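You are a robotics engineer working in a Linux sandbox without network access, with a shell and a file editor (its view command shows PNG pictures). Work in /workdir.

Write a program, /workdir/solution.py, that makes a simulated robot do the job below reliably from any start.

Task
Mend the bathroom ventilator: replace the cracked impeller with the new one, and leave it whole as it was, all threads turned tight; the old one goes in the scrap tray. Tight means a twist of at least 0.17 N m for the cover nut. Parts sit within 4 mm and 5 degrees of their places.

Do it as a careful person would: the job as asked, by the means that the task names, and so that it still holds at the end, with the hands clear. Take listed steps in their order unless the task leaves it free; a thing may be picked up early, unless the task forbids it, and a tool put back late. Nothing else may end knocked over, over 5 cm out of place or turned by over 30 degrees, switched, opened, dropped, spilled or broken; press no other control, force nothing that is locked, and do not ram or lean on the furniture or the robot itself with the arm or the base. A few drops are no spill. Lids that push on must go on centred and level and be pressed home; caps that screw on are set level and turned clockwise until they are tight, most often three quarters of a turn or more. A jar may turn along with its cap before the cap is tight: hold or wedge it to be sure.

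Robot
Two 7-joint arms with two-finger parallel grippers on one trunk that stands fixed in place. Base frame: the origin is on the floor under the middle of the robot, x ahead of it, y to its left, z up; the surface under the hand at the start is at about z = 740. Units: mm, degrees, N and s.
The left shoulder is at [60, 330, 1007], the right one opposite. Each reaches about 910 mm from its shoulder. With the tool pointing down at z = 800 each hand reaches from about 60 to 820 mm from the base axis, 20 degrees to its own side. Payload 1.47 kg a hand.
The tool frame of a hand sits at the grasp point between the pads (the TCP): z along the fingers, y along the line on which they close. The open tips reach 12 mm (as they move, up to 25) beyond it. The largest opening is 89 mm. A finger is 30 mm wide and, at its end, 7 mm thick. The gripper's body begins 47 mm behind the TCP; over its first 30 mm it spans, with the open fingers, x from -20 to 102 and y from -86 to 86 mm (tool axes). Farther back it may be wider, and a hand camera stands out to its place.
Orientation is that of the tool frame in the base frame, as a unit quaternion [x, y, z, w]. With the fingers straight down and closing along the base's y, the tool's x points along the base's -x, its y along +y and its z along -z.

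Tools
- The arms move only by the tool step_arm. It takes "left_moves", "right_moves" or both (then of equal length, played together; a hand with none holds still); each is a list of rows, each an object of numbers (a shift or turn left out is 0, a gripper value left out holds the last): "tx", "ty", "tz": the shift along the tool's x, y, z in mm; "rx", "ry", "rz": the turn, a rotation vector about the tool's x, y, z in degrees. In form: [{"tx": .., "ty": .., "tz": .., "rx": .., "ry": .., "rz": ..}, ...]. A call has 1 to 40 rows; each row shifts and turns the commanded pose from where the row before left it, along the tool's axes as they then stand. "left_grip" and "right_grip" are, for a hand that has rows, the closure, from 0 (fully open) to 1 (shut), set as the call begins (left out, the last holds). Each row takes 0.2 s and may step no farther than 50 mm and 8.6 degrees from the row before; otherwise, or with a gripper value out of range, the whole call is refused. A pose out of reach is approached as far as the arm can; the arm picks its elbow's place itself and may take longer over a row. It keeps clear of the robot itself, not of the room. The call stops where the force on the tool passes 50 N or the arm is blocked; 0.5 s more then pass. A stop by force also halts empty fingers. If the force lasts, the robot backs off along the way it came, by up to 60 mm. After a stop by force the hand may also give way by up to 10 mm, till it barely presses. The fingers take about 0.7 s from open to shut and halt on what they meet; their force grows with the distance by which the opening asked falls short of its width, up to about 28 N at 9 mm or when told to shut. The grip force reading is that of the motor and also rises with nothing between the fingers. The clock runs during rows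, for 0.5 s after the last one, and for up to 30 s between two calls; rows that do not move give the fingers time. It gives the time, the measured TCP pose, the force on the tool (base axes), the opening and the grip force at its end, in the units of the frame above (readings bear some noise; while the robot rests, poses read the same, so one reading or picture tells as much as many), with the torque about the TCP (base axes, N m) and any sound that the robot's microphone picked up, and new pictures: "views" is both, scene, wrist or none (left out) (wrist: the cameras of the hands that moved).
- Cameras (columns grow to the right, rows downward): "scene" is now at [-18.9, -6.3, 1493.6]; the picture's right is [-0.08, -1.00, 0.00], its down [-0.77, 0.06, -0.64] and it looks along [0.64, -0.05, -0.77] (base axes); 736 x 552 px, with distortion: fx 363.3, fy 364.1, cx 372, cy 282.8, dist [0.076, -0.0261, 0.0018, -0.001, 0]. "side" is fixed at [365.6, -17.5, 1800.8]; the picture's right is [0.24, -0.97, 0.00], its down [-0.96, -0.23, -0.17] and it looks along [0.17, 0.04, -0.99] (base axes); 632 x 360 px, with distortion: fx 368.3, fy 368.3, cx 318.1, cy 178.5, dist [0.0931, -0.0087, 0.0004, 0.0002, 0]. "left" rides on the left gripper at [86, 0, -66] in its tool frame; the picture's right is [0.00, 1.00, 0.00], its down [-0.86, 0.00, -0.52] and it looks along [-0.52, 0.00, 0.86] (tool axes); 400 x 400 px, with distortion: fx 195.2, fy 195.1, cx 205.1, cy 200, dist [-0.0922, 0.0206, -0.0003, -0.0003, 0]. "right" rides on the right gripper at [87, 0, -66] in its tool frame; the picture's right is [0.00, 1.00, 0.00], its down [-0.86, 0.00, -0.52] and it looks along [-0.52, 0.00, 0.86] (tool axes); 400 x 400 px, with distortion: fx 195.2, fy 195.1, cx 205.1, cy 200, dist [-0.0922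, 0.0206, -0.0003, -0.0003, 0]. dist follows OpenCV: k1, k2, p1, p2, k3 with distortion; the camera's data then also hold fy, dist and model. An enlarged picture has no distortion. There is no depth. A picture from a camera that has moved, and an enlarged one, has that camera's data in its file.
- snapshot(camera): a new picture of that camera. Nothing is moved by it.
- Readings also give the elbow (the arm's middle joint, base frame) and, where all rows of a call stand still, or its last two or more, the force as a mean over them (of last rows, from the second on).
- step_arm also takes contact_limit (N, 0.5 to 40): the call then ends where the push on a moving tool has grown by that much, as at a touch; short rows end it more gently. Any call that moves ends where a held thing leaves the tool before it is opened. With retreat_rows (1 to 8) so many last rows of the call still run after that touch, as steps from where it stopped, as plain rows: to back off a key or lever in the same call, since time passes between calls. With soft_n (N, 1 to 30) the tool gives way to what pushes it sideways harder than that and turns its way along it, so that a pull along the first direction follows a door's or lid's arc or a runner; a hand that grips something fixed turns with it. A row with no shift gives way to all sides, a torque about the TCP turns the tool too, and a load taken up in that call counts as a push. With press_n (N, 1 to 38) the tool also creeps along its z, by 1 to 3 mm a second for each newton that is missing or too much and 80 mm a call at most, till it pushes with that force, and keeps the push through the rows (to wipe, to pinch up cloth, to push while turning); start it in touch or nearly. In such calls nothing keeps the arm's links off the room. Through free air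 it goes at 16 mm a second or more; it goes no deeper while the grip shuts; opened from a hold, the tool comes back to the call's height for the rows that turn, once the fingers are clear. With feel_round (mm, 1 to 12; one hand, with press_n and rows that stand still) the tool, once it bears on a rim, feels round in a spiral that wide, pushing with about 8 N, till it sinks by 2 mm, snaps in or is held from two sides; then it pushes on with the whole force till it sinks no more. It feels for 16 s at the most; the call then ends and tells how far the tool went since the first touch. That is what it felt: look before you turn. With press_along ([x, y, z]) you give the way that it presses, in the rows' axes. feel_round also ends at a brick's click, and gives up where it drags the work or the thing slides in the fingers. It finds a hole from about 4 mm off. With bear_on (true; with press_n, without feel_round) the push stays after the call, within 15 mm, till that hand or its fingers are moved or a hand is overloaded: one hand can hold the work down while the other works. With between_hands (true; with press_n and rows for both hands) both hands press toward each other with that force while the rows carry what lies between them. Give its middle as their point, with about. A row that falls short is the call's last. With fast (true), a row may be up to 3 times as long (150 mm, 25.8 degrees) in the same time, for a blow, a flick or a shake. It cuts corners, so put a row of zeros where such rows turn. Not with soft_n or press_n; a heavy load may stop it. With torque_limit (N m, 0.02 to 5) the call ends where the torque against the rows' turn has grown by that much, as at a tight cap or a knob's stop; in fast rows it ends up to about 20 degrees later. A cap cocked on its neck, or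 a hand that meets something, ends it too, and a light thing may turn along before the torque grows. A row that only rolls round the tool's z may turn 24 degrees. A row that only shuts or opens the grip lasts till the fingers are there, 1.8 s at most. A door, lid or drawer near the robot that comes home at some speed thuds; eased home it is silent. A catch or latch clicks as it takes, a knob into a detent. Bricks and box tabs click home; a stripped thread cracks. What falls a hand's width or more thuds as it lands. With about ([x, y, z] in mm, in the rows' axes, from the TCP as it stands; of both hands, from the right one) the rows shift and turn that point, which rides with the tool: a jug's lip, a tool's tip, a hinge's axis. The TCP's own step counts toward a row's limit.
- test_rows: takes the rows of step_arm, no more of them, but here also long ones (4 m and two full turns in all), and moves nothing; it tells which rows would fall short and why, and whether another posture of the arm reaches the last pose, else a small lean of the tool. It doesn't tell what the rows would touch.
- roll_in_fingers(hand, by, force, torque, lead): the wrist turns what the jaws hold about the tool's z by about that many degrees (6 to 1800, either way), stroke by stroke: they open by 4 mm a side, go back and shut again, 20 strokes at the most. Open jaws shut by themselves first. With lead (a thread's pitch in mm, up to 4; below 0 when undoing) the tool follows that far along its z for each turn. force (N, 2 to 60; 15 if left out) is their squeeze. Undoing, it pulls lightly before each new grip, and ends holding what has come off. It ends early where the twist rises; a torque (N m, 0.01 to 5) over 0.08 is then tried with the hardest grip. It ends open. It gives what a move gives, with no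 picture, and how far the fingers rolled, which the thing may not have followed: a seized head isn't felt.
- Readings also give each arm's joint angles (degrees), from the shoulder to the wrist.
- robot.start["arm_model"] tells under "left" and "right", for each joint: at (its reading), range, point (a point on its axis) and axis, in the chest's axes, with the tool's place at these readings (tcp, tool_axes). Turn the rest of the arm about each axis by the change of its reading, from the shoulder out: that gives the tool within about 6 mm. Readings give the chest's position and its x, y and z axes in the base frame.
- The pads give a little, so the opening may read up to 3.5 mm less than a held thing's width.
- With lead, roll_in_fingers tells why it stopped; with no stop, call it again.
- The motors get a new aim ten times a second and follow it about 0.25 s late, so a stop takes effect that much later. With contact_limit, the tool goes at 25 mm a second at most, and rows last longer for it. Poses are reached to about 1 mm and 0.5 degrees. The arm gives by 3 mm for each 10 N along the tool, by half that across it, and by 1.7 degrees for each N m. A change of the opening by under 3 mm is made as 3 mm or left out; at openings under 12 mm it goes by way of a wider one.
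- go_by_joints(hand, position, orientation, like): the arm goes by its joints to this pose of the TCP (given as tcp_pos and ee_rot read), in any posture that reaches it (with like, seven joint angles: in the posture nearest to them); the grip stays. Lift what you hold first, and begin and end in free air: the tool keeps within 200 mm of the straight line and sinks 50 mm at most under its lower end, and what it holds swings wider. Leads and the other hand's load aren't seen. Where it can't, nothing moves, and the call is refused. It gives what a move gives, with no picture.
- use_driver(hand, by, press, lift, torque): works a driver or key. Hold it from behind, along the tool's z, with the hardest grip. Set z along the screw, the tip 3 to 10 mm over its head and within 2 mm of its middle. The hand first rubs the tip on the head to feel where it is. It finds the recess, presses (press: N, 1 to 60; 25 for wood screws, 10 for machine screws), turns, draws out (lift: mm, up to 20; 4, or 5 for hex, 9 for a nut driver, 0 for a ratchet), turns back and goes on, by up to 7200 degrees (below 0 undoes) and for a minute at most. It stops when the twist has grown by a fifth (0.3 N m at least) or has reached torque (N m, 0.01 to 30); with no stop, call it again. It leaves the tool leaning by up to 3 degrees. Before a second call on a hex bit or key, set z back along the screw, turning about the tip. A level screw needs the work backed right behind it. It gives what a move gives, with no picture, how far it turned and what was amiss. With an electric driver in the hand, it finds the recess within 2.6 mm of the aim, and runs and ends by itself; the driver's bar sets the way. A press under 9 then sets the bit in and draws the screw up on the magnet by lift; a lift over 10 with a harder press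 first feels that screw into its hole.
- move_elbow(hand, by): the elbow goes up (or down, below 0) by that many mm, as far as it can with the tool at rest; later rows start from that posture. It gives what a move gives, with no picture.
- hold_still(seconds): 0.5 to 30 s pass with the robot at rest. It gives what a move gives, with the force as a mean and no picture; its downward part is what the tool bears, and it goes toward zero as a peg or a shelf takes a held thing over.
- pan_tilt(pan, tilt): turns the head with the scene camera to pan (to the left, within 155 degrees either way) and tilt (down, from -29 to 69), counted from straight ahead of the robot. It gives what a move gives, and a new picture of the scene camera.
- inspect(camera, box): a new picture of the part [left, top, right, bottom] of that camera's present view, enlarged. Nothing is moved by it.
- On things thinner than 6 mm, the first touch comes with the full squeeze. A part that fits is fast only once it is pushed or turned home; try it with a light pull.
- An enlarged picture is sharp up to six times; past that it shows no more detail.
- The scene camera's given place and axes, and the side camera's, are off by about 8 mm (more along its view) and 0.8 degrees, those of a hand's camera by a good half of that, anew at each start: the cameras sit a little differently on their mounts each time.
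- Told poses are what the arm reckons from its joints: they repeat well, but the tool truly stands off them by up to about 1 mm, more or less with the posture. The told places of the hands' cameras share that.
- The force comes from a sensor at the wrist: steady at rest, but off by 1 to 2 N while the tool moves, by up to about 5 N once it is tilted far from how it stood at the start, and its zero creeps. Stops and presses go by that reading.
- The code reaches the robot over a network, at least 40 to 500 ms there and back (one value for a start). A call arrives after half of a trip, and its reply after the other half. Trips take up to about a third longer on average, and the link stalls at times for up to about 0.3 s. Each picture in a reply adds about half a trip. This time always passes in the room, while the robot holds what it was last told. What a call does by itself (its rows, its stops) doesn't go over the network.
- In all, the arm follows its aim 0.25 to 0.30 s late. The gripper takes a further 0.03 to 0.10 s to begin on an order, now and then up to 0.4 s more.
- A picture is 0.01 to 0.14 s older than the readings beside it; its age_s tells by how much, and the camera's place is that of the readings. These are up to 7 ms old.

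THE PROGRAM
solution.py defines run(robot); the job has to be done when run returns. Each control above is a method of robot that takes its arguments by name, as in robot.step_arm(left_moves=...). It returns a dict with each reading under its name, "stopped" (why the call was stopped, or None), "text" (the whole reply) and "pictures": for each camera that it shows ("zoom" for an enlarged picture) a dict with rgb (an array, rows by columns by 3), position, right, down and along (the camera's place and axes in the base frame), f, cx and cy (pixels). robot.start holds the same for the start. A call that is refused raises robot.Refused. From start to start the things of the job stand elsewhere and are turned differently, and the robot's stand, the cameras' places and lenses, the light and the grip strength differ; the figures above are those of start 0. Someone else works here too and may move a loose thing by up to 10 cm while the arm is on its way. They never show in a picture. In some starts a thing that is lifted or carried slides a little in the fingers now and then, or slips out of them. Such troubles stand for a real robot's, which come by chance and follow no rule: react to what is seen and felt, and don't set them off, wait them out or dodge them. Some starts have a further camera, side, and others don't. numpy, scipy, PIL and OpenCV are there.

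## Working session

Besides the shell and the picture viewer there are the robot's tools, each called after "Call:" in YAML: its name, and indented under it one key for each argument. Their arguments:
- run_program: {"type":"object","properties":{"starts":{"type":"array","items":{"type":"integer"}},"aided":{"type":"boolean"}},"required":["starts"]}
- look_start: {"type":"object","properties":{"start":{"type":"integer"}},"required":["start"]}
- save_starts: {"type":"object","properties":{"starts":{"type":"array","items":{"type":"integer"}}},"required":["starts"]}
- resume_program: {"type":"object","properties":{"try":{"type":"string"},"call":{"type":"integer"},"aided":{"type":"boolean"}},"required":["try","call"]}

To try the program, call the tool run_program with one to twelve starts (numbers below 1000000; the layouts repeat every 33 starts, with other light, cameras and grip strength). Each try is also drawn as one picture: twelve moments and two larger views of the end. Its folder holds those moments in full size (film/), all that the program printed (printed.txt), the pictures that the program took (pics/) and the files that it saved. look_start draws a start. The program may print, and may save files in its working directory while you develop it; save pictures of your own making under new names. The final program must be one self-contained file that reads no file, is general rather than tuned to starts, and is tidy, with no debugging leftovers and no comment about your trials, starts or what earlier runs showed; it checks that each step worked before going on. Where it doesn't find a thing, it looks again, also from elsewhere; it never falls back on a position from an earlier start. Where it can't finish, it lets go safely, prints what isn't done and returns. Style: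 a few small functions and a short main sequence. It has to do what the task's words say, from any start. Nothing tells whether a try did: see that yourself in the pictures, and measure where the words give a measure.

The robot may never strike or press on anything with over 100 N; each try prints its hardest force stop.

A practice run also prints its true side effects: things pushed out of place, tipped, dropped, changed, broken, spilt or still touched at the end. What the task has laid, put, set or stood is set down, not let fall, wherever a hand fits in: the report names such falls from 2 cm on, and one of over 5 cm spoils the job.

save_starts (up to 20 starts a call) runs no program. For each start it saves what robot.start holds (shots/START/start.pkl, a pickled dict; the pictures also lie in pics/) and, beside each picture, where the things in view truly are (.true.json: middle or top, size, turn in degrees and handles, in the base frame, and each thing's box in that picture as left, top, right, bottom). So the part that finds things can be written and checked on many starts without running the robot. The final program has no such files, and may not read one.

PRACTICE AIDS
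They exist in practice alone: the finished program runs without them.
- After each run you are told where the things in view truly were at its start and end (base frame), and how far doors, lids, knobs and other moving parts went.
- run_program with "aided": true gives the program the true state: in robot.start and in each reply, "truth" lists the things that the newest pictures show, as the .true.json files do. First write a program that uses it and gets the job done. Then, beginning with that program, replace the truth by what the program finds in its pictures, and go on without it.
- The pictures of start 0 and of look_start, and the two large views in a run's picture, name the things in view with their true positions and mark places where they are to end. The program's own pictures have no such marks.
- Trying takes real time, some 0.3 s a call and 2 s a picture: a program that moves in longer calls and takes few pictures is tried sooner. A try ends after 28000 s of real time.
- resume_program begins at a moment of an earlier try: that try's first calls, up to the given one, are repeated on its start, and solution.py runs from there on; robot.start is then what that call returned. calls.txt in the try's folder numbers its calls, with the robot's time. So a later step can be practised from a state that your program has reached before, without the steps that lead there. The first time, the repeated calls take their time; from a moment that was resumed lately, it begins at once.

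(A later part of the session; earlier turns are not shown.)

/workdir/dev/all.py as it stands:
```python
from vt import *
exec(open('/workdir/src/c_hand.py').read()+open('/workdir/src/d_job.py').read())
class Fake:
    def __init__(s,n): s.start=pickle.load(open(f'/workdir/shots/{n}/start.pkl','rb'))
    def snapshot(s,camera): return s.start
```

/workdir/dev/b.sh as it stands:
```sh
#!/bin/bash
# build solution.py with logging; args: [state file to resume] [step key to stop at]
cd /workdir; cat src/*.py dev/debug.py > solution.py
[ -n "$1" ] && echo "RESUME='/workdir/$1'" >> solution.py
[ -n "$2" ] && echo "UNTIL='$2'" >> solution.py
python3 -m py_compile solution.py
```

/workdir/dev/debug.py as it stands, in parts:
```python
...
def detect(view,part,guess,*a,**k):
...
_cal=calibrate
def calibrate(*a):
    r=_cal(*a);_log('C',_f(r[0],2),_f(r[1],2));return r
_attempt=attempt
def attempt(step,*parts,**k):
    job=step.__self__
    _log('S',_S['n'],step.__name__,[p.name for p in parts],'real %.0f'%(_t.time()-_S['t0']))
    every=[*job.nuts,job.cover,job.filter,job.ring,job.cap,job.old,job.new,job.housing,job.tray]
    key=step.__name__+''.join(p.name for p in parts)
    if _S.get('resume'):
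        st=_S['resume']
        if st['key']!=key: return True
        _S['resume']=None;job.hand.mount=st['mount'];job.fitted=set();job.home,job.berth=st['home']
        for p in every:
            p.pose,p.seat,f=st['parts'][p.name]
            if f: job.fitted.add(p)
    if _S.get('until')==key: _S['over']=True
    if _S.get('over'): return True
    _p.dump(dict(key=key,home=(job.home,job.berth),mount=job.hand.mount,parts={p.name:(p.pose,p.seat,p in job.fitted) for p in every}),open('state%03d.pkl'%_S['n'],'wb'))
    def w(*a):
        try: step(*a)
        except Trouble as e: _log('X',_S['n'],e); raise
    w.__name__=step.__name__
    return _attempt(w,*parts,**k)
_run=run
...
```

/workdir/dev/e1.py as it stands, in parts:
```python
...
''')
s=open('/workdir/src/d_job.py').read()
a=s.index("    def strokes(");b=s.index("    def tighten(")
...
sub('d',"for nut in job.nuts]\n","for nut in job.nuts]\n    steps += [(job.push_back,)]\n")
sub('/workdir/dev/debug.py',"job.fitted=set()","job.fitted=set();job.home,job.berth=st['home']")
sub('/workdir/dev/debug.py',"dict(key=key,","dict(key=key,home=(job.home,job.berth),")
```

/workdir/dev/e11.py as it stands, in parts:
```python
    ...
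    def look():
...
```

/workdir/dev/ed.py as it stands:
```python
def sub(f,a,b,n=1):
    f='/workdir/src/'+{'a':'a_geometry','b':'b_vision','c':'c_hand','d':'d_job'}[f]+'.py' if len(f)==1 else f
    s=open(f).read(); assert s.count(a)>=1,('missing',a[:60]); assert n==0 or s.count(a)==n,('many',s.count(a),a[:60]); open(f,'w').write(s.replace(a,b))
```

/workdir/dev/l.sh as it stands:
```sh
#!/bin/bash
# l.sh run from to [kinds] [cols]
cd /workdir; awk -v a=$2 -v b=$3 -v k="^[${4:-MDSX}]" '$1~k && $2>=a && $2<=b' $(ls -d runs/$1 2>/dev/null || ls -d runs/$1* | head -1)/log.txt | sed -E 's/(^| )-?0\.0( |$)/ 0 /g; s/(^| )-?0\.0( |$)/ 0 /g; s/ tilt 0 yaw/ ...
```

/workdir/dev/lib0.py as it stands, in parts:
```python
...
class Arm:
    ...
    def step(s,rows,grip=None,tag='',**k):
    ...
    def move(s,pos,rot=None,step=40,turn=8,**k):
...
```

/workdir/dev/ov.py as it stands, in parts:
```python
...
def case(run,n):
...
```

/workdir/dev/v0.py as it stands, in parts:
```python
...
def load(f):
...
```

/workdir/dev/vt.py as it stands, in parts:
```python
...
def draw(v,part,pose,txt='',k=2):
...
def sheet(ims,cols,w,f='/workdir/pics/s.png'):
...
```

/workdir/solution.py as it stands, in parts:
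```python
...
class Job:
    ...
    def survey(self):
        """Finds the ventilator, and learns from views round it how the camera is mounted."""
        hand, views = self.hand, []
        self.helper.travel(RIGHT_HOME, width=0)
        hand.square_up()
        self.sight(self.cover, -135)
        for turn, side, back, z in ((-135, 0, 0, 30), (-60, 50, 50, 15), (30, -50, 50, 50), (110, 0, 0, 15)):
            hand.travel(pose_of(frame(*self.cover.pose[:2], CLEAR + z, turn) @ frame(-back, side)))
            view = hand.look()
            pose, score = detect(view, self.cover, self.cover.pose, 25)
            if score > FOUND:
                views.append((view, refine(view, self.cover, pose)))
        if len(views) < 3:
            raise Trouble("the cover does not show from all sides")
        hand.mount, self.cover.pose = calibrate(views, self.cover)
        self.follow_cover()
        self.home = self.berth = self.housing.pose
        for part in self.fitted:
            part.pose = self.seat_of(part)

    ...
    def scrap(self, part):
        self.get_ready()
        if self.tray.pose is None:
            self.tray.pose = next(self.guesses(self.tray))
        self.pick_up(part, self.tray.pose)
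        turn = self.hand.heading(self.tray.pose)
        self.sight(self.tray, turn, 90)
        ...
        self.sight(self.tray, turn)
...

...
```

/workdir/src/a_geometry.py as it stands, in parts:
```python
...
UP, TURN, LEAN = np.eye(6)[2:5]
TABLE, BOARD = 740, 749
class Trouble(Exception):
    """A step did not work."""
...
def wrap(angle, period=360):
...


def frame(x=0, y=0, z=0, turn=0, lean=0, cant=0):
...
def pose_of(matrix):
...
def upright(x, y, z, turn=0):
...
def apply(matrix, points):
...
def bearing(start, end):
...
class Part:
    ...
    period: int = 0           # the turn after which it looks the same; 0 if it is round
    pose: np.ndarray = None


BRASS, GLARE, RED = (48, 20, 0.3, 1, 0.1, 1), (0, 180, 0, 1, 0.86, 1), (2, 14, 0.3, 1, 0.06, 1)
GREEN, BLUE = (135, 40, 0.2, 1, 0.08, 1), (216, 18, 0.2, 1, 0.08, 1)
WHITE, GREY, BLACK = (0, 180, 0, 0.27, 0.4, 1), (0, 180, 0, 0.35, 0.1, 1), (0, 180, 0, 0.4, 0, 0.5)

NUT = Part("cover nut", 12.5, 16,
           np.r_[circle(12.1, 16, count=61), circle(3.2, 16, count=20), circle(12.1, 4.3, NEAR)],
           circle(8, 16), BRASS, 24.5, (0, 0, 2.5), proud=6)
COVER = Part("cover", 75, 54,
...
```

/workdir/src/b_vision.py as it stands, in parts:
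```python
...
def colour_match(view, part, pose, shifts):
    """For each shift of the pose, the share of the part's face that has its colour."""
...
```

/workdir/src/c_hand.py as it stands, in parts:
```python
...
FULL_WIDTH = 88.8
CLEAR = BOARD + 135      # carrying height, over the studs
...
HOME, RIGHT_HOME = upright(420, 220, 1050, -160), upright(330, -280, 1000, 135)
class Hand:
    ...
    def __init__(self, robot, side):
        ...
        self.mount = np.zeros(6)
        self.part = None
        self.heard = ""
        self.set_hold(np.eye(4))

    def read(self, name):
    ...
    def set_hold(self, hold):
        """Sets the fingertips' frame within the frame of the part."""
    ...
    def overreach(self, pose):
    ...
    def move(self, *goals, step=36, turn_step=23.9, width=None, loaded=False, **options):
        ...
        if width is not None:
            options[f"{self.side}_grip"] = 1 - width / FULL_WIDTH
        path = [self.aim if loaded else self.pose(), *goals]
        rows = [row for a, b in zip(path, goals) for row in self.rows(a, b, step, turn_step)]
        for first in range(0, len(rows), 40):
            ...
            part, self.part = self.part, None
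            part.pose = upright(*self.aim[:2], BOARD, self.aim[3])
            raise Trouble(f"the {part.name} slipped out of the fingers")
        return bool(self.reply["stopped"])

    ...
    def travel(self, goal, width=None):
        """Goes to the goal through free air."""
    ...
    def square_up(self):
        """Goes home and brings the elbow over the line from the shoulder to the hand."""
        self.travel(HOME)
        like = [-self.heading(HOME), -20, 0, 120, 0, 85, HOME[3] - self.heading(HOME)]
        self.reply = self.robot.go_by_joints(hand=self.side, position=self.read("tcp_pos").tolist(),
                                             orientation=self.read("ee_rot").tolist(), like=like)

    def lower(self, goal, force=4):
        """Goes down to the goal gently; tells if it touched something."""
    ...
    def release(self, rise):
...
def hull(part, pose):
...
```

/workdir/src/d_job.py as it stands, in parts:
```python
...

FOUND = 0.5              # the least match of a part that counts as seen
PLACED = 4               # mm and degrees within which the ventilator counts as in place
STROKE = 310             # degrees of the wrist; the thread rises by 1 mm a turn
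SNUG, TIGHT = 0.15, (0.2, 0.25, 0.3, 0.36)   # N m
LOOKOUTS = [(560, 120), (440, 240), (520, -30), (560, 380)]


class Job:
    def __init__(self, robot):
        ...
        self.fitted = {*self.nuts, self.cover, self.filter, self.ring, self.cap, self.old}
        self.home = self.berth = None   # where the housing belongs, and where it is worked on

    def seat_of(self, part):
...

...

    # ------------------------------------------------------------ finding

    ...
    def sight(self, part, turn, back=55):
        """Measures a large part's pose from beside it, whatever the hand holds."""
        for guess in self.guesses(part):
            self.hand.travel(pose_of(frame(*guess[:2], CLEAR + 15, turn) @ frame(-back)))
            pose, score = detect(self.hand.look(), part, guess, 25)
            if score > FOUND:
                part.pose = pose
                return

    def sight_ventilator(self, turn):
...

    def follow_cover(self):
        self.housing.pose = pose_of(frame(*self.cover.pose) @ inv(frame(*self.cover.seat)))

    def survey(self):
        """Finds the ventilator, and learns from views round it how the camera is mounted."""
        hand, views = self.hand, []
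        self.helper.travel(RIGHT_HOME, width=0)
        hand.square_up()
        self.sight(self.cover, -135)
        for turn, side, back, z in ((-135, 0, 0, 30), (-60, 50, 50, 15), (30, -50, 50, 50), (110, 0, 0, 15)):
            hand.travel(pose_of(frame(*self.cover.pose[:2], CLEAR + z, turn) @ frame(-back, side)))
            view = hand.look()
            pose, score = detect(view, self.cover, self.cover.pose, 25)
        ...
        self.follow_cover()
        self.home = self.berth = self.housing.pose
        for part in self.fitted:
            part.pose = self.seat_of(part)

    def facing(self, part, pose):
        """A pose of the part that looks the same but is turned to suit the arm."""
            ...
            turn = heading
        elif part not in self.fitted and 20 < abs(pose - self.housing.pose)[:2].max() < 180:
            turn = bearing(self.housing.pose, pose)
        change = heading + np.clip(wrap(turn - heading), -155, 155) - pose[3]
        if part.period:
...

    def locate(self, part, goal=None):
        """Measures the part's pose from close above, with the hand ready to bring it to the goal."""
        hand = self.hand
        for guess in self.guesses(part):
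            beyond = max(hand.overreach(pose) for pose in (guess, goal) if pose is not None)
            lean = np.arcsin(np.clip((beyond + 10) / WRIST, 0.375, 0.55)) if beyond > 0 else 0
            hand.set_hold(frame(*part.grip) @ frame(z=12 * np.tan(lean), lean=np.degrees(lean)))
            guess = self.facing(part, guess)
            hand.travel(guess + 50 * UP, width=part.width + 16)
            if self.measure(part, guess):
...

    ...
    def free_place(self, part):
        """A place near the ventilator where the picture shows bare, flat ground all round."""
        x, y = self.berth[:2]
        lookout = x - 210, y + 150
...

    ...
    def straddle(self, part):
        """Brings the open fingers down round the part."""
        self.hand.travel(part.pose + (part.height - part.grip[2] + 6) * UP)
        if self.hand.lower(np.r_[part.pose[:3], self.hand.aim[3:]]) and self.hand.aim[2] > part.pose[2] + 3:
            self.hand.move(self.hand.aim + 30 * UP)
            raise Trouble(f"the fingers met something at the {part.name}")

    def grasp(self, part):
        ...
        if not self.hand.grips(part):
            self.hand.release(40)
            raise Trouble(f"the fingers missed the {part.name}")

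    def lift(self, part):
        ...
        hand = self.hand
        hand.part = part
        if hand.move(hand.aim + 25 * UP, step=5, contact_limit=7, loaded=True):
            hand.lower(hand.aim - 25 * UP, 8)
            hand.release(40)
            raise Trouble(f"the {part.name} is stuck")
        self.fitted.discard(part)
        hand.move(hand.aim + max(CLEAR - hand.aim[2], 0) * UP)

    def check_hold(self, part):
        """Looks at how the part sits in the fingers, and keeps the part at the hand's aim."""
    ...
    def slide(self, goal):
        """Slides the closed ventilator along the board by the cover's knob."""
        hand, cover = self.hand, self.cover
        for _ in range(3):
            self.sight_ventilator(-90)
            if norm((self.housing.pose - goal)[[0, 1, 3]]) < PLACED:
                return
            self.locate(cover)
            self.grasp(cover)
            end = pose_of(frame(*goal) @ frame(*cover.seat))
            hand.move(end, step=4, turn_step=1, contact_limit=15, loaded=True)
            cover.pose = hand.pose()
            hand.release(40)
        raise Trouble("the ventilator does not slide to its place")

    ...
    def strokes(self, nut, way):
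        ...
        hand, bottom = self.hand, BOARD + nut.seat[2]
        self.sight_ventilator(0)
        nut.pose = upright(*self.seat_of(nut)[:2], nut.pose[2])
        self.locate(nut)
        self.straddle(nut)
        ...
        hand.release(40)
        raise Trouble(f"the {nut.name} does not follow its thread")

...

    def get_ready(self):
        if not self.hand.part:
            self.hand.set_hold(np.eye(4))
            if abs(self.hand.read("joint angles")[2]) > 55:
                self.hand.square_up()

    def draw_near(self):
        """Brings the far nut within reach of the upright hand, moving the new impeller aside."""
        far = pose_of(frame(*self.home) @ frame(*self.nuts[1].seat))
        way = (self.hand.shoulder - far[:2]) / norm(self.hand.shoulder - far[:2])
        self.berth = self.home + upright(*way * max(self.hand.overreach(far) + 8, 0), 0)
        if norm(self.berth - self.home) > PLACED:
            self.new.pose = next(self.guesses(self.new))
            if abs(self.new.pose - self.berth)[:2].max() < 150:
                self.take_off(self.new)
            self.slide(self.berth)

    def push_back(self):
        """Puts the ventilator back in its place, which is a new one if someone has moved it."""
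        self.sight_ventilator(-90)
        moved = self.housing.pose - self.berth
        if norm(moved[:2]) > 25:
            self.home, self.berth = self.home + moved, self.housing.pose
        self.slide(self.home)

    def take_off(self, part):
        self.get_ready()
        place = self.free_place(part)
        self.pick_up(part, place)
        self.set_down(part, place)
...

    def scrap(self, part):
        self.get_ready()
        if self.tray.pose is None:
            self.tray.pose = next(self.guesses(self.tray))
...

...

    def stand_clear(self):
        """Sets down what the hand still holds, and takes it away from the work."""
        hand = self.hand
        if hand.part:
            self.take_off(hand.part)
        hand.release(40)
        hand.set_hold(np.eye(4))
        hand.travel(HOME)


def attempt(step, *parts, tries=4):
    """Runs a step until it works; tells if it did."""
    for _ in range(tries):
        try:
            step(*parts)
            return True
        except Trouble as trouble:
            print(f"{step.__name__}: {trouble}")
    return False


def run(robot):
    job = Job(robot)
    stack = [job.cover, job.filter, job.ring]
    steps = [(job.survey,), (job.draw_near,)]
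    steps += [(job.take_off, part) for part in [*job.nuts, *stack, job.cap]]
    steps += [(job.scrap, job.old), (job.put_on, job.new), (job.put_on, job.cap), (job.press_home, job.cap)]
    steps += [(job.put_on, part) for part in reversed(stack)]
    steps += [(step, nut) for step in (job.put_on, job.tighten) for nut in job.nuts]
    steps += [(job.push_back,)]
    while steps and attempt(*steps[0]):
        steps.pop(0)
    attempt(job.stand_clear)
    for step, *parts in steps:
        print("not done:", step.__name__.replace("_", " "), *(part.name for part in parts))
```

```bash
cd /workdir && python3 -c "
import pickle,json,glob,numpy as np
for n in range(20):
    T={}
    for f in glob.glob(f'shots/{n}/pics/*.true.json')+glob.glob(f'shots/{n}/*.true.json'):
        d=json.load(open(f))
        for x in (d if isinstance(d,list) else d['things']): T[x['name']]=x
    c=np.array(T['louvred cover']['centre'][:2]);t=np.array(T['scrap tray']['centre'][:2]);i=np.array(T['new impeller']['centre'][:2])
    print(n,c,'tray',t,t-c,round(np.linalg.norm(t-[60,330])),'imp',i,i-c,round(np.linalg.norm(i-[60,330])))
"; for p in housing 'scrap tray' 'cover 0'; do echo $p; cat runs/01[789]*/log.txt | grep "^D [0-9]* $p" | sed -E 's/^D [0-9]+ [a-z ]+ ([-0-9.]+) .*/\1/' | sort -n | tr '\n' ' ' | cut -c1-300; echo; done
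```

```text
housing
0.94 0.94 0.94 0.95 0.95 0.95 0.95 0.95 0.95 0.95 0.96 0.96 0.96 0.96 0.96 0.96 0.97 0.97 0.97 0.97 0.97 0.97 0.97 0.97 0.97 0.97 0.98 0.99 0.99 

scrap tray
0.93 0.94 0.94 0.94 0.94 0.95 0.95 0.96 0.97 0.98 0.98 0.98 

cover 0
0.51 0.54 0.58 0.59 0.62 0.66 0.67 0.68 0.69 0.69 0.69 0.70 0.75 0.75 0.75 0.76 0.76 0.77 0.78 0.78 0.78 0.78 0.78 0.79 0.79 0.80 0.83 0.83 0.84 0.84 0.84 0.85 0.85 0.85 0.86 0.86 0.86 0.87 0.87 0.87 0.88 0.88 0.88 0.88 0.88 0.89 0.89 0.89 0.89 0.89 0.89 0.89 0.89 0.89 0.90 0.90 0.90 0.90 0.90 0.90 
Traceback (most recent call last):
  File "<string>", line 8, in <module>
    c=np.array(T['louvred cover']['centre'][:2]);t=np.array(T['scrap tray']['centre'][:2]);i=np.array(T['new impeller']['centre'][:2])
                                                            ~^^^^^^^^^^^^^^
KeyError: 'scrap tray'
```

```bash
cd /workdir && python3 -c "
import pickle,json,glob,numpy as np
for n in range(20):
    T={}
    for f in glob.glob(f'shots/{n}/pics/*.true.json')+glob.glob(f'shots/{n}/*.true.json'):
        d=json.load(open(f))
        for x in (d if isinstance(d,list) else d['things']): T[x['name']]=x
    g=lambda *k: next((np.array((T[a].get('centre') or T[a].get('top'))[:2]) for a in k if a in T),np.array([np.nan]*2))
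    c,t,i=g('louvred cover'),g('scrap tray','scrap'),g('new impeller')
    print(n,c,'tray',t,t-c,np.linalg.norm(t-[60,330]).round(),'imp',i,i-c,np.linalg.norm(i-[60,330]).round())
"; grep -H "^D [0-9]* cover 0.[5-6]" runs/01[789]*/log.txt | cut -c6-220;  grep -H "^D [0-9]* cover 0.7" runs/01[78]*/log.txt | cut -c6-220
```

```text
0 [645.  90.] tray [ 555. -250.] [ -90. -340.] 763.0 imp [461. -47.] [-184. -137.] 550.0
1 [645.  90.] tray [ 555. -250.] [ -90. -340.] 763.0 imp [590. 235.] [-55. 145.] 538.0
2 [645.  90.] tray [ 550. -136.] [ -95. -226.] 676.0 imp [603. 232.] [-42. 142.] 552.0
3 [695. 140.] tray [ 605. -200.] [ -90. -340.] 760.0 imp [425. 121.] [-270.  -19.] 421.0
4 [645.  90.] tray [ 555. -250.] [ -90. -340.] 763.0 imp [466. -64.] [-179. -154.] 566.0
5 [695. 140.] tray [ 605. -200.] [ -90. -340.] 760.0 imp [493. 111.] [-202.  -29.] 485.0
6 [695. 140.] tray [ 605. -200.] [ -90. -340.] 760.0 imp [518.  65.] [-177.  -75.] 529.0
7 [695. 140.] tray [ 605. -200.] [ -90. -340.] 760.0 imp [502.  12.] [-193. -128.] 545.0
8 [695. 140.] tray [ 605. -200.] [ -90. -340.] 760.0 imp [535.  69.] [-160.  -71.] 542.0
9 [645.  40.] tray [ 555. -300.] [ -90. -340.] 801.0 imp [471.  81.] [-174.   41.] 481.0
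10 [645.  40.] tray [ 555. -300.] [ -90. -340.] 801.0 imp [ 500. -118.] [-145. -158.] 628.0
11 [695. 140.] tray [ 605. -200.] [ -90. -340.] 760.0 imp [530.  58.] [-165.  -82.] 543.0
12 [645.  90.] tray [ 527. -144.] [-118. -234.] 665.0 imp [444.  28.] [-201.  -62.] 489.0
13 [695.  90.] tray [ 605. -250.] [ -90. -340.] 796.0 imp [520. -37.] [-175. -127.] 588.0
14 [645. 140.] tray [ 538. -115.] [-107. -255.] 653.0 imp [477.  88.] [-168.  -52.] 482.0
15 [695. 140.] tray [ 605. -200.] [ -90. -340.] 760.0 imp [545. 171.] [-150.   31.] 510.0
16 [695. 140.] tray [ 605. -200.] [ -90. -340.] 760.0 imp [551. 139.] [-144.   -1.] 527.0
17 [645. 140.] tray [ 555. -200.] [ -90. -340.] 725.0 imp [443.  88.] [-202.  -52.] 453.0
18 [645.  90.] tray [ 489. -166.] [-156. -256.] 656.0 imp [392.  82.] [-253.   -8.] 414.0
19 [695. 140.] tray [ 605. -200.] [ -90. -340.] 760.0 imp [524.  47.] [-171.  -93.] 543.0
017_start14/log.txt:D 128 cover 0.51 551.1 326.7 783.8 -90.5 0.3 0.3 |d 0.5 0.0 -0.0 -0.1 0.0 0.0 |free -1.5 0.1 -1.9 0.0 0.1 -0.0 |true 549 327 809 tilt 0 yaw -91.0 err 2.0 -0.2 1.8 0.1s
017_start14/log.txt:D 308 cover 0.62 638.5 134.9 854.8 -92.4 0.2 0.2 |d -2.1 0.8 -0.0 0.0 -0.0 -0.0 |free 0.7 0.3 -1.7 -0.0 -0.1 0.1 |true 639 135 880 tilt 0 yaw -93.0 err -0.6 0.1 1.8 0.2s
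017_start14/log.txt:D 352 cover 0.66 637.9 135.1 809.0 -90.7 0.0 -0.0 |d -0.6 0.2 -0.0 0.2 -0.0 -0.0 |free 0.4 -0.9 -0.7 -0.3 0.1 -0.2 |true 638 135 836 tilt 0 yaw -91.0 err -0.1 0.1 0.0 0.1s
017_start14/log.txt:D 360 cover 0.67 637.5 135.3 809.0 -90.7 0.0 -0.0 |d -0.2 0.2 -0.0 -0.0 -0.0 -0.0 |free 0.4 -0.9 -0.7 -0.3 0.1 -0.3 |true 638 135 836 tilt 0 yaw -91.0 err -0.5 0.3 0.0 0.1s
017_start14/log.txt:D 368 cover 0.68 637.1 135.4 809.0 -90.2 0.0 -0.0 |d -0.1 -0.1 -0.0 0.3 -0.0 -0.0 |free 0.6 -1.0 -0.8 -0.6 0.1 -0.2 |true 637 135 836 tilt 0 yaw -91.0 err 0.1 0.4 0.0 0.1s
017_start14/log.txt:D 372 cover 0.59 637.3 135.3 809.0 -90.4 0.0 -0.0 |d 0.1 -0.1 -0.0 -0.2 -0.0 -0.0 |free 0.3 -0.7 -0.5 -0.4 0.1 -0.2 |true 637 135 836 tilt 0 yaw -91.0 err 0.3 0.3 0.0 0.1s
017_start14/log.txt:D 376 cover 0.69 636.8 135.9 809.0 -90.2 0.0 -0.0 |d -0.5 0.6 -0.0 0.2 -0.0 -0.0 |free 0.7 -1.1 -0.9 -0.6 0.1 -0.2 |true 637 135 836 tilt 0 yaw -91.0 err -0.2 0.9 0.0 0.1s
017_start14/log.txt:D 380 cover 0.69 636.5 135.8 809.0 -90.1 0.0 -0.0 |d -0.3 -0.1 -0.0 0.1 -0.0 -0.0 |free 0.7 -1.2 -0.9 -0.5 0.1 -0.3 |true 637 135 836 tilt 0 yaw -90.0 err -0.5 0.8 0.0 0.1s
017_start14/log.txt:D 384 cover 0.54 632.1 133.1 809.0 -86.2 0.0 -0.0 |d -4.4 -2.7 -0.0 4.0 0.0 0.0 |free 4.5 0.9 -1.0 -4.5 0.1 -0.3 |true 636 135 836 tilt 0 yaw -91.0 err -3.9 -1.9 0.0 0.1s
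017_start14/log.txt:D 396 cover 0.58 631.0 131.5 809.0 -87.0 0.0 -0.0 |d -0.2 0.6 -0.0 0.0 -0.0 -0.0 |free 0.4 -0.5 -0.5 -0.2 0.0 -0.2 |true 631 131 836 tilt 0 yaw -87.0 err 0.0 0.5 0.0 0.1s
017_start14/log.txt:D 400 cover 0.69 630.7 131.9 809.0 -87.0 0.0 -0.0 |d -0.4 0.3 -0.0 0.0 -0.0 -0.0 |free 0.9 -0.9 -0.7 -0.5 0.0 -0.1 |true 631 131 836 tilt 0 yaw -87.0 err -0.3 0.9 0.0 0.1s
017_start14/log.txt:D 7 cover 0.75 645.0 140.4 809.0 -89.7 -0.0 0.0 |d -0.2 1.1 0.0 -0.1 -0.0 0.0 |free 0.7 -0.2 1.9 -0.0 0.3 0.4 |true 645 140 836 tilt 0 yaw -90.0 err 0.0 0.4 0.0 0.1s
017_start14/log.txt:D 25 cover 0.79 645.6 140.0 809.0 -89.9 0.0 0.0 |d 0.0 0.3 0.0 0.1 0.0 -0.0 |free -0.2 0.0 0.0 -0.1 0.2 -0.1 |true 645 140 836 tilt 0 yaw -90.0 err 0.6 0.0 -0.0 0.1s
017_start14/log.txt:D 33 cover 0.79 645.4 139.8 809.0 -89.7 0.0 0.0 |d -0.0 -0.2 0.0 0.1 0.0 0.0 |free -0.1 0.1 0.1 -0.1 0.1 -0.0 |true 645 140 836 tilt 0 yaw -90.0 err 0.4 -0.2 0.0 0.1s
017_start14/log.txt:D 37 cover 0.78 645.0 140.1 809.0 -89.6 0.0 0.0 |d -0.4 0.3 0.0 0.0 0.0 -0.0 |free -0.2 0.1 0.1 -0.1 0.1 -0.1 |true 645 140 836 tilt 0 yaw -90.0 err 0.0 0.1 0.0 0.1s
017_start14/log.txt:D 41 cover 0.76 644.8 140.6 809.0 -89.6 0.0 0.0 |d -0.3 0.5 0.0 0.1 0.0 -0.0 |free -0.1 0.0 0.0 -0.1 0.1 -0.1 |true 644 140 836 tilt 0 yaw -90.0 err 0.8 0.6 0.0 0.1s
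017_start14/log.txt:D 45 cover 0.78 644.1 140.3 809.0 -89.2 0.0 0.0 |d -0.7 -0.3 0.0 0.3 0.0 0.0 |free -0.2 0.1 0.2 -0.0 0.1 -0.0 |true 644 140 836 tilt 0 yaw -89.0 err 0.1 0.3 0.0 0.1s
017_start14/log.txt:D 49 cover 0.78 644.2 140.6 809.0 -89.3 0.0 0.0 |d 0.1 0.2 0.0 -0.0 0.0 0.0 |free -0.1 0.1 0.1 -0.1 0.2 -0.0 |true 643 140 836 tilt 0 yaw -89.0 err 1.2 0.6 0.0 0.1s
017_start14/log.txt:D 54 cover 0.78 643.8 140.4 809.0 -89.2 0.0 0.0 |d -0.3 -0.2 0.0 0.1 0.0 0.0 |free -0.2 0.1 0.1 -0.1 0.1 -0.0 |true 643 140 836 tilt 0 yaw -89.0 err 0.8 0.4 0.0 0.1s
017_start14/log.txt:D 344 cover 0.77 639.0 134.7 809.0 -91.3 0.0 -0.0 |d -0.8 1.2 -0.0 0.6 -0.0 -0.0 |free 0.8 -1.2 -1.0 -0.7 0.1 -0.2 |true 639 134 836 tilt 0 yaw -92.0 err -0.0 0.7 0.0 0.1s
017_start14/log.txt:D 348 cover 0.75 638.5 134.9 809.0 -90.9 0.0 -0.0 |d -0.5 0.2 -0.0 0.4 -0.0 -0.0 |free 0.6 -0.9 -0.7 -0.7 0.1 -0.2 |true 639 134 836 tilt 0 yaw -92.0 err -0.5 0.9 0.0 0.1s
017_start14/log.txt:D 356 cover 0.76 637.7 135.1 809.0 -90.7 0.0 -0.0 |d -0.1 -0.1 -0.0 0.1 -0.0 -0.0 |free 0.5 -1.0 -0.7 -0.4 0.1 -0.2 |true 638 135 836 tilt 0 yaw -91.0 err -0.3 0.1 0.0 0.1s
017_start14/log.txt:D 364 cover 0.78 637.3 135.5 809.0 -90.5 0.0 -0.0 |d -0.2 0.2 -0.0 0.2 -0.0 -0.0 |free 0.7 -1.2 -0.9 -0.6 0.1 -0.2 |true 638 135 836 tilt 0 yaw -91.0 err -0.7 0.5 0.0 0.1s
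018_start13/log.txt:D 154 cover 0.70 398.1 120.2 783.4 -90.2 0.0 -0.0 |d 0.0 0.6 -0.0 -0.1 0.0 -0.0 |free 0.5 0.2 -1.2 -0.0 -0.2 0.3 |true 398 120 809 tilt 0 yaw -90.0 err 0.1 0.2 1.4 0.2s
018_start5/log.txt:D 176 cover 0.75 398.9 253.5 784.6 -89.7 0.1 0.2 |d -0.2 0.5 -0.0 -0.0 0.0 0.0 |free -0.6 -0.0 -0.9 0.0 0.2 -0.2 |true 399 253 811 tilt 0 yaw -90.0 err -0.2 0.5 0.6 0.2s
```

```bash
cd /workdir/dev && python3 - <<'E'
from ed import *
# parts
sub('a','''    pose: np.ndarray = None


BRASS, GLARE, RED = (48, 20, 0.3, 1, 0.1, 1), (0, 180, 0, 1, 0.86, 1), (2, 14, 0.3, 1, 0.06, 1)
GREEN, BLUE = (135, 40, 0.2, 1, 0.08, 1), (216, 18, 0.2, 1, 0.08, 1)
WHITE, GREY, BLACK = (0, 180, 0, 0.27, 0.4, 1), (0, 180, 0, 0.35, 0.1, 1), (0, 180, 0, 0.4, 0, 0.5)
''','''    plain: float = 0.5        # the least match at which it counts as seen
    pose: np.ndarray = None
    astray: bool = True       # it has to be searched for


BRASS, RED = (48, 20, 0.3, 1, 0.1, 1), (2, 14, 0.3, 1, 0.06, 1)
GREEN, BLUE = (135, 40, 0.2, 1, 0.08, 1), (216, 18, 0.2, 1, 0.08, 1)
WHITE, GREY = (0, 180, 0, 0.27, 0.4, 1), (0, 180, 0, 0.35, 0.1, 1)
BLACK, GLARE = (0, 180, 0, 0.4, 0, 0.5), (0, 180, 0, 1, 0.86, 1)
''')
sub('a','(0, 0, 2.5), proud=6)','(0, 0, 2.5), proud=6, plain=0.37)')
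# hand
sub('c','''        self.part = None
        self.heard = ""
''','''        self.part = None
        self.shut = False
        self.heard = ""
''')
sub('c','''            options[f"{self.side}_grip"] = 1 - width / FULL_WIDTH
''','''            options[f"{self.side}_grip"] = 1 - width / FULL_WIDTH
            self.shut = width == 0
''')
sub('c','''            part.pose = upright(*self.aim[:2], BOARD, self.aim[3])
''','''            part.pose, part.astray = self.aim, True
''')
sub('c','''        """Goes home and brings the elbow over the line from the shoulder to the hand."""
        self.travel(HOME)
        like = [-self.heading(HOME), -20, 0, 120, 0, 85, HOME[3] - self.heading(HOME)]
        self.reply = self.robot.go_by_joints(hand=self.side, position=self.read("tcp_pos").tolist(),
                                             orientation=self.read("ee_rot").tolist(), like=like)
''','''        """Brings the elbow just inside the line from the shoulder to the hand."""
        like, heading = self.read("joint angles"), self.heading(self.aim)
        like[::2] = -self.sign * heading - 8, 8, 0, self.sign * (self.aim[3] - heading)
        self.reply = self.robot.go_by_joints(
            hand=self.side, position=self.read("tcp_pos").tolist(),
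            orientation=self.read("ee_rot").tolist(), like=like.tolist())
''')
# job
sub('d','''FOUND = 0.5              # the least match of a part that counts as seen
PLACED = 4               # mm and degrees within which the ventilator counts as in place
''','')
sub('d','98, 0))','98, -90))',2)
sub('d','''        self.home = self.berth = None   # where the housing belongs, and where it is worked on
''','''        self.home = None   # where the housing belongs
''')
s=open('/workdir/src/d_job.py').read()
a=s.index('    # ------------------------------------------------------------ finding');b=s.index('    def follow_cover')
s=s[:a]+'''    def berth(self):
        """The nearest pose of the housing at which the upright hand reaches both nuts."""
        far = self.seat_of(self.nuts[1])
        way = (self.hand.shoulder - far[:2]) / norm(self.hand.shoulder - far[:2])
        return self.housing.pose + upright(*way * max(self.hand.overreach(far) + 10, 0), 0)

    def off_centre(self, pose):
        return abs(apply(inv(frame(*self.housing.pose)), pose[:3])[:2]).max()

    # ------------------------------------------------------------ finding

    def spot(self, part):
        """The part's likeliest pose in a wide picture, or None."""
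        twins = [hull(nut, nut.pose) for nut in self.nuts if part in self.nuts and nut is not part]
        view, (x, y) = self.hand.look(twins), self.hand.aim[:2]
        turn = (*part.seat, 0)[3] if part.pose is None else part.pose[3]
        loose = part.width and part not in self.fitted
        best, least = None, 0.7 * part.plain
        for z in [BOARD + part.seat[2]] + [BOARD, TABLE] * loose:
            pose, score = detect(view, part, upright(x, y, z, turn), 400, part.period / 2)
            borne = not loose or (z > BOARD) == (self.off_centre(pose) < 75)
            if score > least and borne and self.hand.overreach(pose) < 150:
                best, least = upright(*pose[:2], z, pose[3]), score
        return best

    def guesses(self, part):
        """Where the part may be: where it last was, then wherever it shows from some lookout."""
        lookouts = [(*place, 1060) for place in LOOKOUTS]
        if part.pose is not None:
            lookouts.insert(0, (*np.clip(part.pose[:2], (380, 0), (600, 420)), 980))
        if not part.astray:
            yield part.pose
        for place in lookouts:
            tips = frame(*place, self.hand.heading(place) - 150)
            self.hand.travel(pose_of(tips @ inv(self.hand.hold)))
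            if (pose := self.spot(part)) is not None:
                yield pose
        raise Trouble(f"the {part.name} is not to be seen")

    def sight(self, part, turn, back=55):
        """Measures a large part's pose from beside it, whatever the hand holds."""
        for x, y, _, own_turn, *_ in self.guesses(part):
            self.hand.travel(pose_of(frame(x, y, CLEAR + 15, turn) @ frame(-back)))
            level = upright(x, y, BOARD + part.seat[2], own_turn)
            pose, score = detect(self.hand.look(), part, level, 25)
            if score > 0.68:
                part.pose, part.astray = pose, False
                return

    def sight_ventilator(self, turn=-90):
        """Measures the housing's pose; if someone has moved it, it belongs in the new place."""
        expected = self.housing.pose
        if self.cover in self.fitted:
            self.sight(self.cover, turn)
            self.follow_cover()
        else:
            self.sight(self.housing, turn, 160 if self.hand.part is self.cover else 55)
        if self.off_centre(expected) > 22:
            self.home = self.home + self.housing.pose - expected

'''+s[b:]
open('/workdir/src/d_job.py','w').write(s)
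sub('d','''inv(frame(*self.cover.seat)))
''','''inv(frame(*self.cover.seat)))
        self.housing.astray = False
''')
sub('d','''        self.helper.travel(RIGHT_HOME, width=0)
        hand.square_up()
''','''        self.helper.square_up()
        self.helper.travel(RIGHT_HOME, width=0)
        hand.travel(HOME)
        hand.square_up()
''')
sub('d','''        for turn, side, back, z in ((-135, 0, 0, 30), (-60, 50, 50, 15), (30, -50, 50, 50), (110, 0, 0, 15)):
            hand.travel(pose_of(frame(*self.cover.pose[:2], CLEAR + z, turn) @ frame(-back, side)))
''','''        for turn, *offset in ROUND_VIEWS:
            hand.travel(pose_of(frame(*self.cover.pose[:2], CLEAR, turn) @ frame(*offset)))
''')
sub('d','''(560, 380)]
''','''(560, 380)]
ROUND_VIEWS = [(-135, 0, 0, 30), (-60, -50, 50, 15), (30, -50, -50, 50), (110, 0, 0, 15)]
''')
sub('d','''            if score > FOUND:
                views''','''            if score > self.cover.plain:
                views''')
sub('d','''        self.home = self.berth = self.housing.pose
        for part in self.fitted:
            part.pose = self.seat_of(part)
''','''        self.home = self.housing.pose
        for part in self.fitted:
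            part.pose = self.seat_of(part)
''')
sub('d','''20 < abs(pose - self.housing.pose)[:2].max() < 180:
            turn = bearing(self.housing.pose, pose)
''','''20 < self.off_centre(pose) < 180:
            turn = bearing(self.housing.pose, pose)
            turn -= wrap(turn - self.housing.pose[3], 90)
''')
sub('d','''        for guess in self.guesses(part):
            beyond''','''        for count, guess in enumerate(self.guesses(part)):
            beyond''')
sub('d','''            guess = self.facing(part, guess)
''','''            guess = self.facing(part, guess + 70 * count * (part in self.nuts) * TURN)
''')
sub('d','''        if score > FOUND:
            part.pose = pose
        return score > FOUND
''','''        part.astray = score < part.plain
        if not part.astray:
            part.pose = pose
        return not part.astray
''')
sub('d','x, y = self.berth[:2]','x, y = self.berth()[:2]')
sub('d','''        self.hand.travel(part.pose + (part.height - part.grip[2] + 6) * UP)
        if self.hand.lower(np.r_[part.pose[:3], self.hand.aim[3:]]) and self.hand.aim[2] > part.pose[2] + 3:
            self.hand.move(self.hand.aim + 30 * UP)
            raise''','''        hand = self.hand
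        hand.travel(part.pose + 30 * UP)
        if hand.lower(hand.aim - 30 * UP) and hand.aim[2] > part.pose[2] + 3:
            hand.move(hand.aim + 30 * UP)
            part.astray = True
            raise''')
sub('d','''            self.hand.release(40)
            raise Trouble(f"the fingers missed''','''            part.astray = True
            raise Trouble(f"the fingers missed''')
sub('d','''        hand.part = part
        if hand.move(hand.aim + 25 * UP, step=5, contact_limit=7, loaded=True):
            hand.lower(hand.aim - 25 * UP, 8)
            hand.release(40)
            raise Trouble(f"the {part.name} is stuck")
        self.fitted.discard(part)
''','''        hand.part = part
        self.fitted.discard(part)
        if hand.move(hand.aim + 25 * UP, step=5, contact_limit=7, loaded=True):
            hand.lower(hand.aim - 25 * UP, 8)
            hand.release(40)
            if norm((part.pose - self.seat_of(part))[:2]) < 5:
                self.fitted.add(part)
            raise Trouble(f"the {part.name} is stuck")
''')
sub('d','''        for _ in range(3):
            self.sight_ventilator(-90)
            if norm((self.housing.pose - goal)[[0, 1, 3]]) < PLACED:
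                return
''','''        for tolerance in (2.5, 2.5, 4, 8):
            self.sight_ventilator()
            if norm((self.housing.pose - goal)[[0, 1, 3]]) < tolerance:
                return
''')
sub('d','''            hand.move(end, step=4, turn_step=1, contact_limit=15, loaded=True)
            cover.pose = hand.pose()
            hand.release(40)
''','''            if not hand.move(end, step=4, turn_step=1, contact_limit=15, loaded=True):
                lag = (end - hand.pose()) * [1, 1, 0, 1, 0, 0]
                hand.move(end + lag, step=2, contact_limit=15, loaded=True)
            cover.pose = hand.pose()
            self.follow_cover()
            hand.release(40)
''')
sub('d','''        self.sight_ventilator(0)
        nut.pose = upright(*self.seat_of(nut)[:2], nut.pose[2])
''','''        self.draw_near()
        height = np.clip(nut.pose[2] - bottom, 0, nut.proud)
        nut.pose, nut.astray = self.seat_of(nut) + height * UP, False
''')
sub('d','''        hand.release(40)
        raise Trouble(f"the {nut.name} does not follow''','''        raise Trouble(f"the {nut.name} does not follow''')
sub('d','''                part.pose = self.seat_of(part)
            self.locate''','''                part.pose, part.astray = self.seat_of(part), False
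            self.locate''')
s=open('/workdir/src/d_job.py').read()
a=s.index('    def get_ready');b=s.index('    def take_off')
s=s[:a]+'''    def get_ready(self):
        """Lets go of what the hand does not carry, and straightens a twisted arm."""
        hand = self.hand
        if not hand.part:
            if hand.shut:
                hand.release(40)
            hand.set_hold(np.eye(4))
            if abs(hand.read("joint angles")[2]) > 55:
                hand.travel(HOME)
                hand.square_up()

    def draw_near(self):
        """Brings the far nut within reach, moving the new impeller out of the way."""
        self.sight_ventilator()
        if norm(self.berth() - self.housing.pose) > 7:
            if self.new.pose is None:
                self.new.pose, self.new.astray = next(self.guesses(self.new)), False
            if self.new not in self.fitted and abs(self.new.pose - self.berth())[:2].max() < 150:
                self.take_off(self.new)
            self.slide(self.berth())

    def push_back(self):
        self.sight_ventilator()
        self.slide(self.home)

'''+s[b:]
a=s.index('    def stand_clear')
s=s[:a]+'''    def stand_clear(self):
        """Sets down what the hand still holds, and takes it away from the work."""
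        if self.hand.part:
            self.take_off(self.hand.part)
            self.get_ready()
        self.hand.travel(HOME)


def describe(step, *parts):
    return " ".join([step.__name__.replace("_", " "), *(part.name for part in parts)])


def attempt(job, step, *parts):
    """Runs a step until it works, four times at the most; tells if it did."""
    for _ in range(4):
        try:
            job.get_ready()
            step(*parts)
            return True
        except (Trouble, job.hand.robot.Refused) as trouble:
            print(f"{describe(step, *parts)}: {trouble}")
    return False


def run(robot):
    job = Job(robot)
    stack = [job.cover, job.filter, job.ring]
    steps = [(job.survey,), (job.draw_near,)]
    steps += [(job.take_off, part) for part in [*job.nuts, *stack, job.cap]]
    steps += [(job.scrap, job.old), (job.put_on, job.new)]
    steps += [(job.put_on, job.cap), (job.press_home, job.cap)]
    steps += [(job.put_on, part) for part in reversed(stack)]
    steps += [(step, nut) for step in (job.put_on, job.tighten) for nut in job.nuts]
    steps += [(job.push_back,)]
    while steps and attempt(job, *steps[0]):
        steps.pop(0)
    attempt(job, job.stand_clear)
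    if steps:
        print("Not done:", ", ".join(describe(*step) for step in steps))
'''
s=s.replace('        self.get_ready()\n        place','        place').replace('        self.get_ready()\n        if self.tray','        if self.tray').replace('        self.get_ready()\n        self.pick_up','        self.pick_up')
open('/workdir/src/d_job.py','w').write(s)
sub('debug.py','''def attempt(step,*parts,**k):
    job=step.__self__
''','''def attempt(job,step,*parts,**k):
''')
sub('debug.py','_attempt(w,*parts,**k)','_attempt(job,w,*parts,**k)')
sub('debug.py',"p.pose,p.seat,f=st['parts'][p.name]","p.pose,p.seat,f=st['parts'][p.name];p.astray=p.pose is None")
E
cat > t11.py <<'E'
from ov import *
N={'cover':'louvred cover','housing':'ventilator housing'}
import collections
G=collections.defaultdict(list)
for run in sys.argv[1:]:
    d=sorted(glob.glob(f'/workdir/runs/{run}*'))[0]
    for f in sorted(glob.glob(d+'/d[0-9]*.pkl')):
        P=pickle.load(open(f,'rb'))
        if P[4]!=(25,): continue
        n=int(f[-7:-4]);v,part,guess,a,k,pose,truth=case(run,n)
        p,s=detect(v,part,upright(*guess[:2],BOARD+part.seat[2],guess[3]),25)
        G[part.name].append((round(s,2),run,n))
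for k in G: print(k,len(G[k]),sorted(G[k])[:12])
E
python3 t11.py 017 018_start13 018_start5 019_start1 019_start16 019_start9 | sed 's/np.float..//g'
```

```text
cover 89 [((0.55), '018_start13', 11), ((0.87), '017', 9), ((0.88), '017', 11), ((0.88), '017', 19), ((0.88), '019_start1', 9), ((0.88), '019_start16', 7), ((0.88), '019_start9', 84), ((0.89), '017', 7), ((0.89), '018_start13', 19), ((0.89), '018_start13', 461), ((0.89), '018_start5', 13), ((0.89), '018_start5', 466)]
housing 29 [((0.94), '018_start13', 290), ((0.94), '018_start5', 311), ((0.94), '018_start5', 329), ((0.95), '017', 170), ((0.95), '017', 194), ((0.95), '017', 263), ((0.95), '018_start13', 324), ((0.95), '018_start5', 220), ((0.95), '018_start5', 273), ((0.95), '018_start5', 289), ((0.96), '017', 241), ((0.96), '018_start13', 222)]
scrap tray 6 [((0.94), '017', 203), ((0.96), '017', 211), ((0.97), '018_start13', 231), ((0.98), '018_start13', 239), ((0.98), '018_start5', 253), ((0.98), '018_start5', 261)]
```

```bash
cd /workdir/dev && ./l.sh 018_start13 0 20 D 200; python3 - <<'E'
from ov import *
v,part,guess,a,k,pose,truth=case('018_start13',11)
print(guess,pose)
ims=[]
for g in (guess,upright(*guess[:2],809,guess[3])):
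    p,s=detect(v,part,g,25);print(p,s,colour_match(v,part,p,np.zeros((1,3))));ims.append(draw(v,part,p))
sheet(ims,2,400)
E
```

```text
D 5 cover 0.89 690.8 93.6 815.4 -90.0 -0.2 0.3 |d 130.8 -26.4 6.4 0 -0.2 0.3 |free 0 0 0 0 0 0 |true 695 90 836 yaw -90.0 err -4.3 3.5 6.4
D 7 cover 0.90 689.6 89.6 814.4 -89.9 -0.2 0.6 |d -1.2 -4.0 5.4 0 -0.2 0.6 |free 0 0 0 0 0 0 |true 695 90 836 yaw -90.0 err -5.7 -0.6 5.4
D 9 cover 0.90 689.7 89.4 814.4 -89.9 -0.2 0.6 |d 0.1 -0.1 0 0 0 0 |free -0.1 -0.1 0.3 0 0.1 -0.3 |true 695 90 836 yaw -90.0 err -5.5 -0.7 5.4
D 11 cover 0.93 694.5 84.3 814.6 -89.9 -0.1 -0.3 |d 4.9 -5.2 0.2 0 0.1 -0.9 |free 0 0 0 0 0 0 |true 695 90 836 yaw -90.0 err -0.4 -5.7 5.6
D 13 cover 0.93 701.5 88.4 814.4 -90.0 -0.2 0.6 |d 11.9 -1.1 0 -0.1 0 0 |free -0.4 0 -0.3 0.1 0.5 -0.9 |true 695 90 836 yaw -90.0 err 6.2 -1.7 5.4
D 15 cover 0.93 697.8 95.7 814.4 -89.9 -0.2 0.6 |d 8.2 6.1 0 0 0 0 |free 0 -0.2 0.3 0 0.3 -0.2 |true 695 90 836 yaw -90.0 err 2.5 5.6 5.4
D 19 cover 0.89 695.5 89.7 809.0 -90.0 0 0 |d 0 -0.2 0 0 0 0 |free 0.1 0 0.4 0 -0.2 0.2 |true 695 90 836 yaw -90.0 err 0.5 -0.3 0
[689.6   89.55 814.38 -89.94  -0.24   0.59] [694.46  84.32 814.56 -89.91  -0.12  -0.28]
[694.46  84.32 814.56 -89.91  -0.12  -0.28] 0.9331526005925282 [0.96]
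[695.21  87.41 809.   -90.14  -0.     0.  ] 0.5504813441376306 [0.96]
```

```bash
cd /workdir/dev && python3 - <<'E'
from ed import *
sub('d','''            level = upright(x, y, BOARD + part.seat[2], own_turn)
            pose, score = detect(self.hand.look(), part, level, 25)
            if score > 0.68:
                part.pose, part.astray = pose, False
                return
''','''            pose = recognise(self.hand.look(), part, upright(x, y, BOARD + part.seat[2], own_turn))
            if pose is not None:
                part.pose, part.astray = pose, False
                return
''')
sub('d','''            pose, score = detect(view, self.cover, self.cover.pose, 25)
            if score > self.cover.plain:
''','''            if (pose := recognise(view, self.cover, self.cover.pose)) is not None:
''')
sub('b','''def calibrate(''','''def recognise(view, part, guess):
    """A large part's pose near the guess if its whole outline shows there, else None."""
    for height in (0, 6, -6):
        pose, score = detect(view, part, guess + height * UP, 25)
        if score > 0.7:
            return pose
    return None


def calibrate(''')
sub('debug.py',";job.home,job.berth=st['home']",";job.home=st['home']")
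sub('debug.py',"home=(job.home,job.berth)","home=job.home")
sub('d','''            self.tray.pose = next(self.guesses(self.tray))''','''            self.tray.pose, self.tray.astray = next(self.guesses(self.tray)), False''')
E
cd ..; dev/b.sh; python3 -m pyflakes solution.py 2>&1 | head
```

```text
python3.13: No module named pyflakes
```

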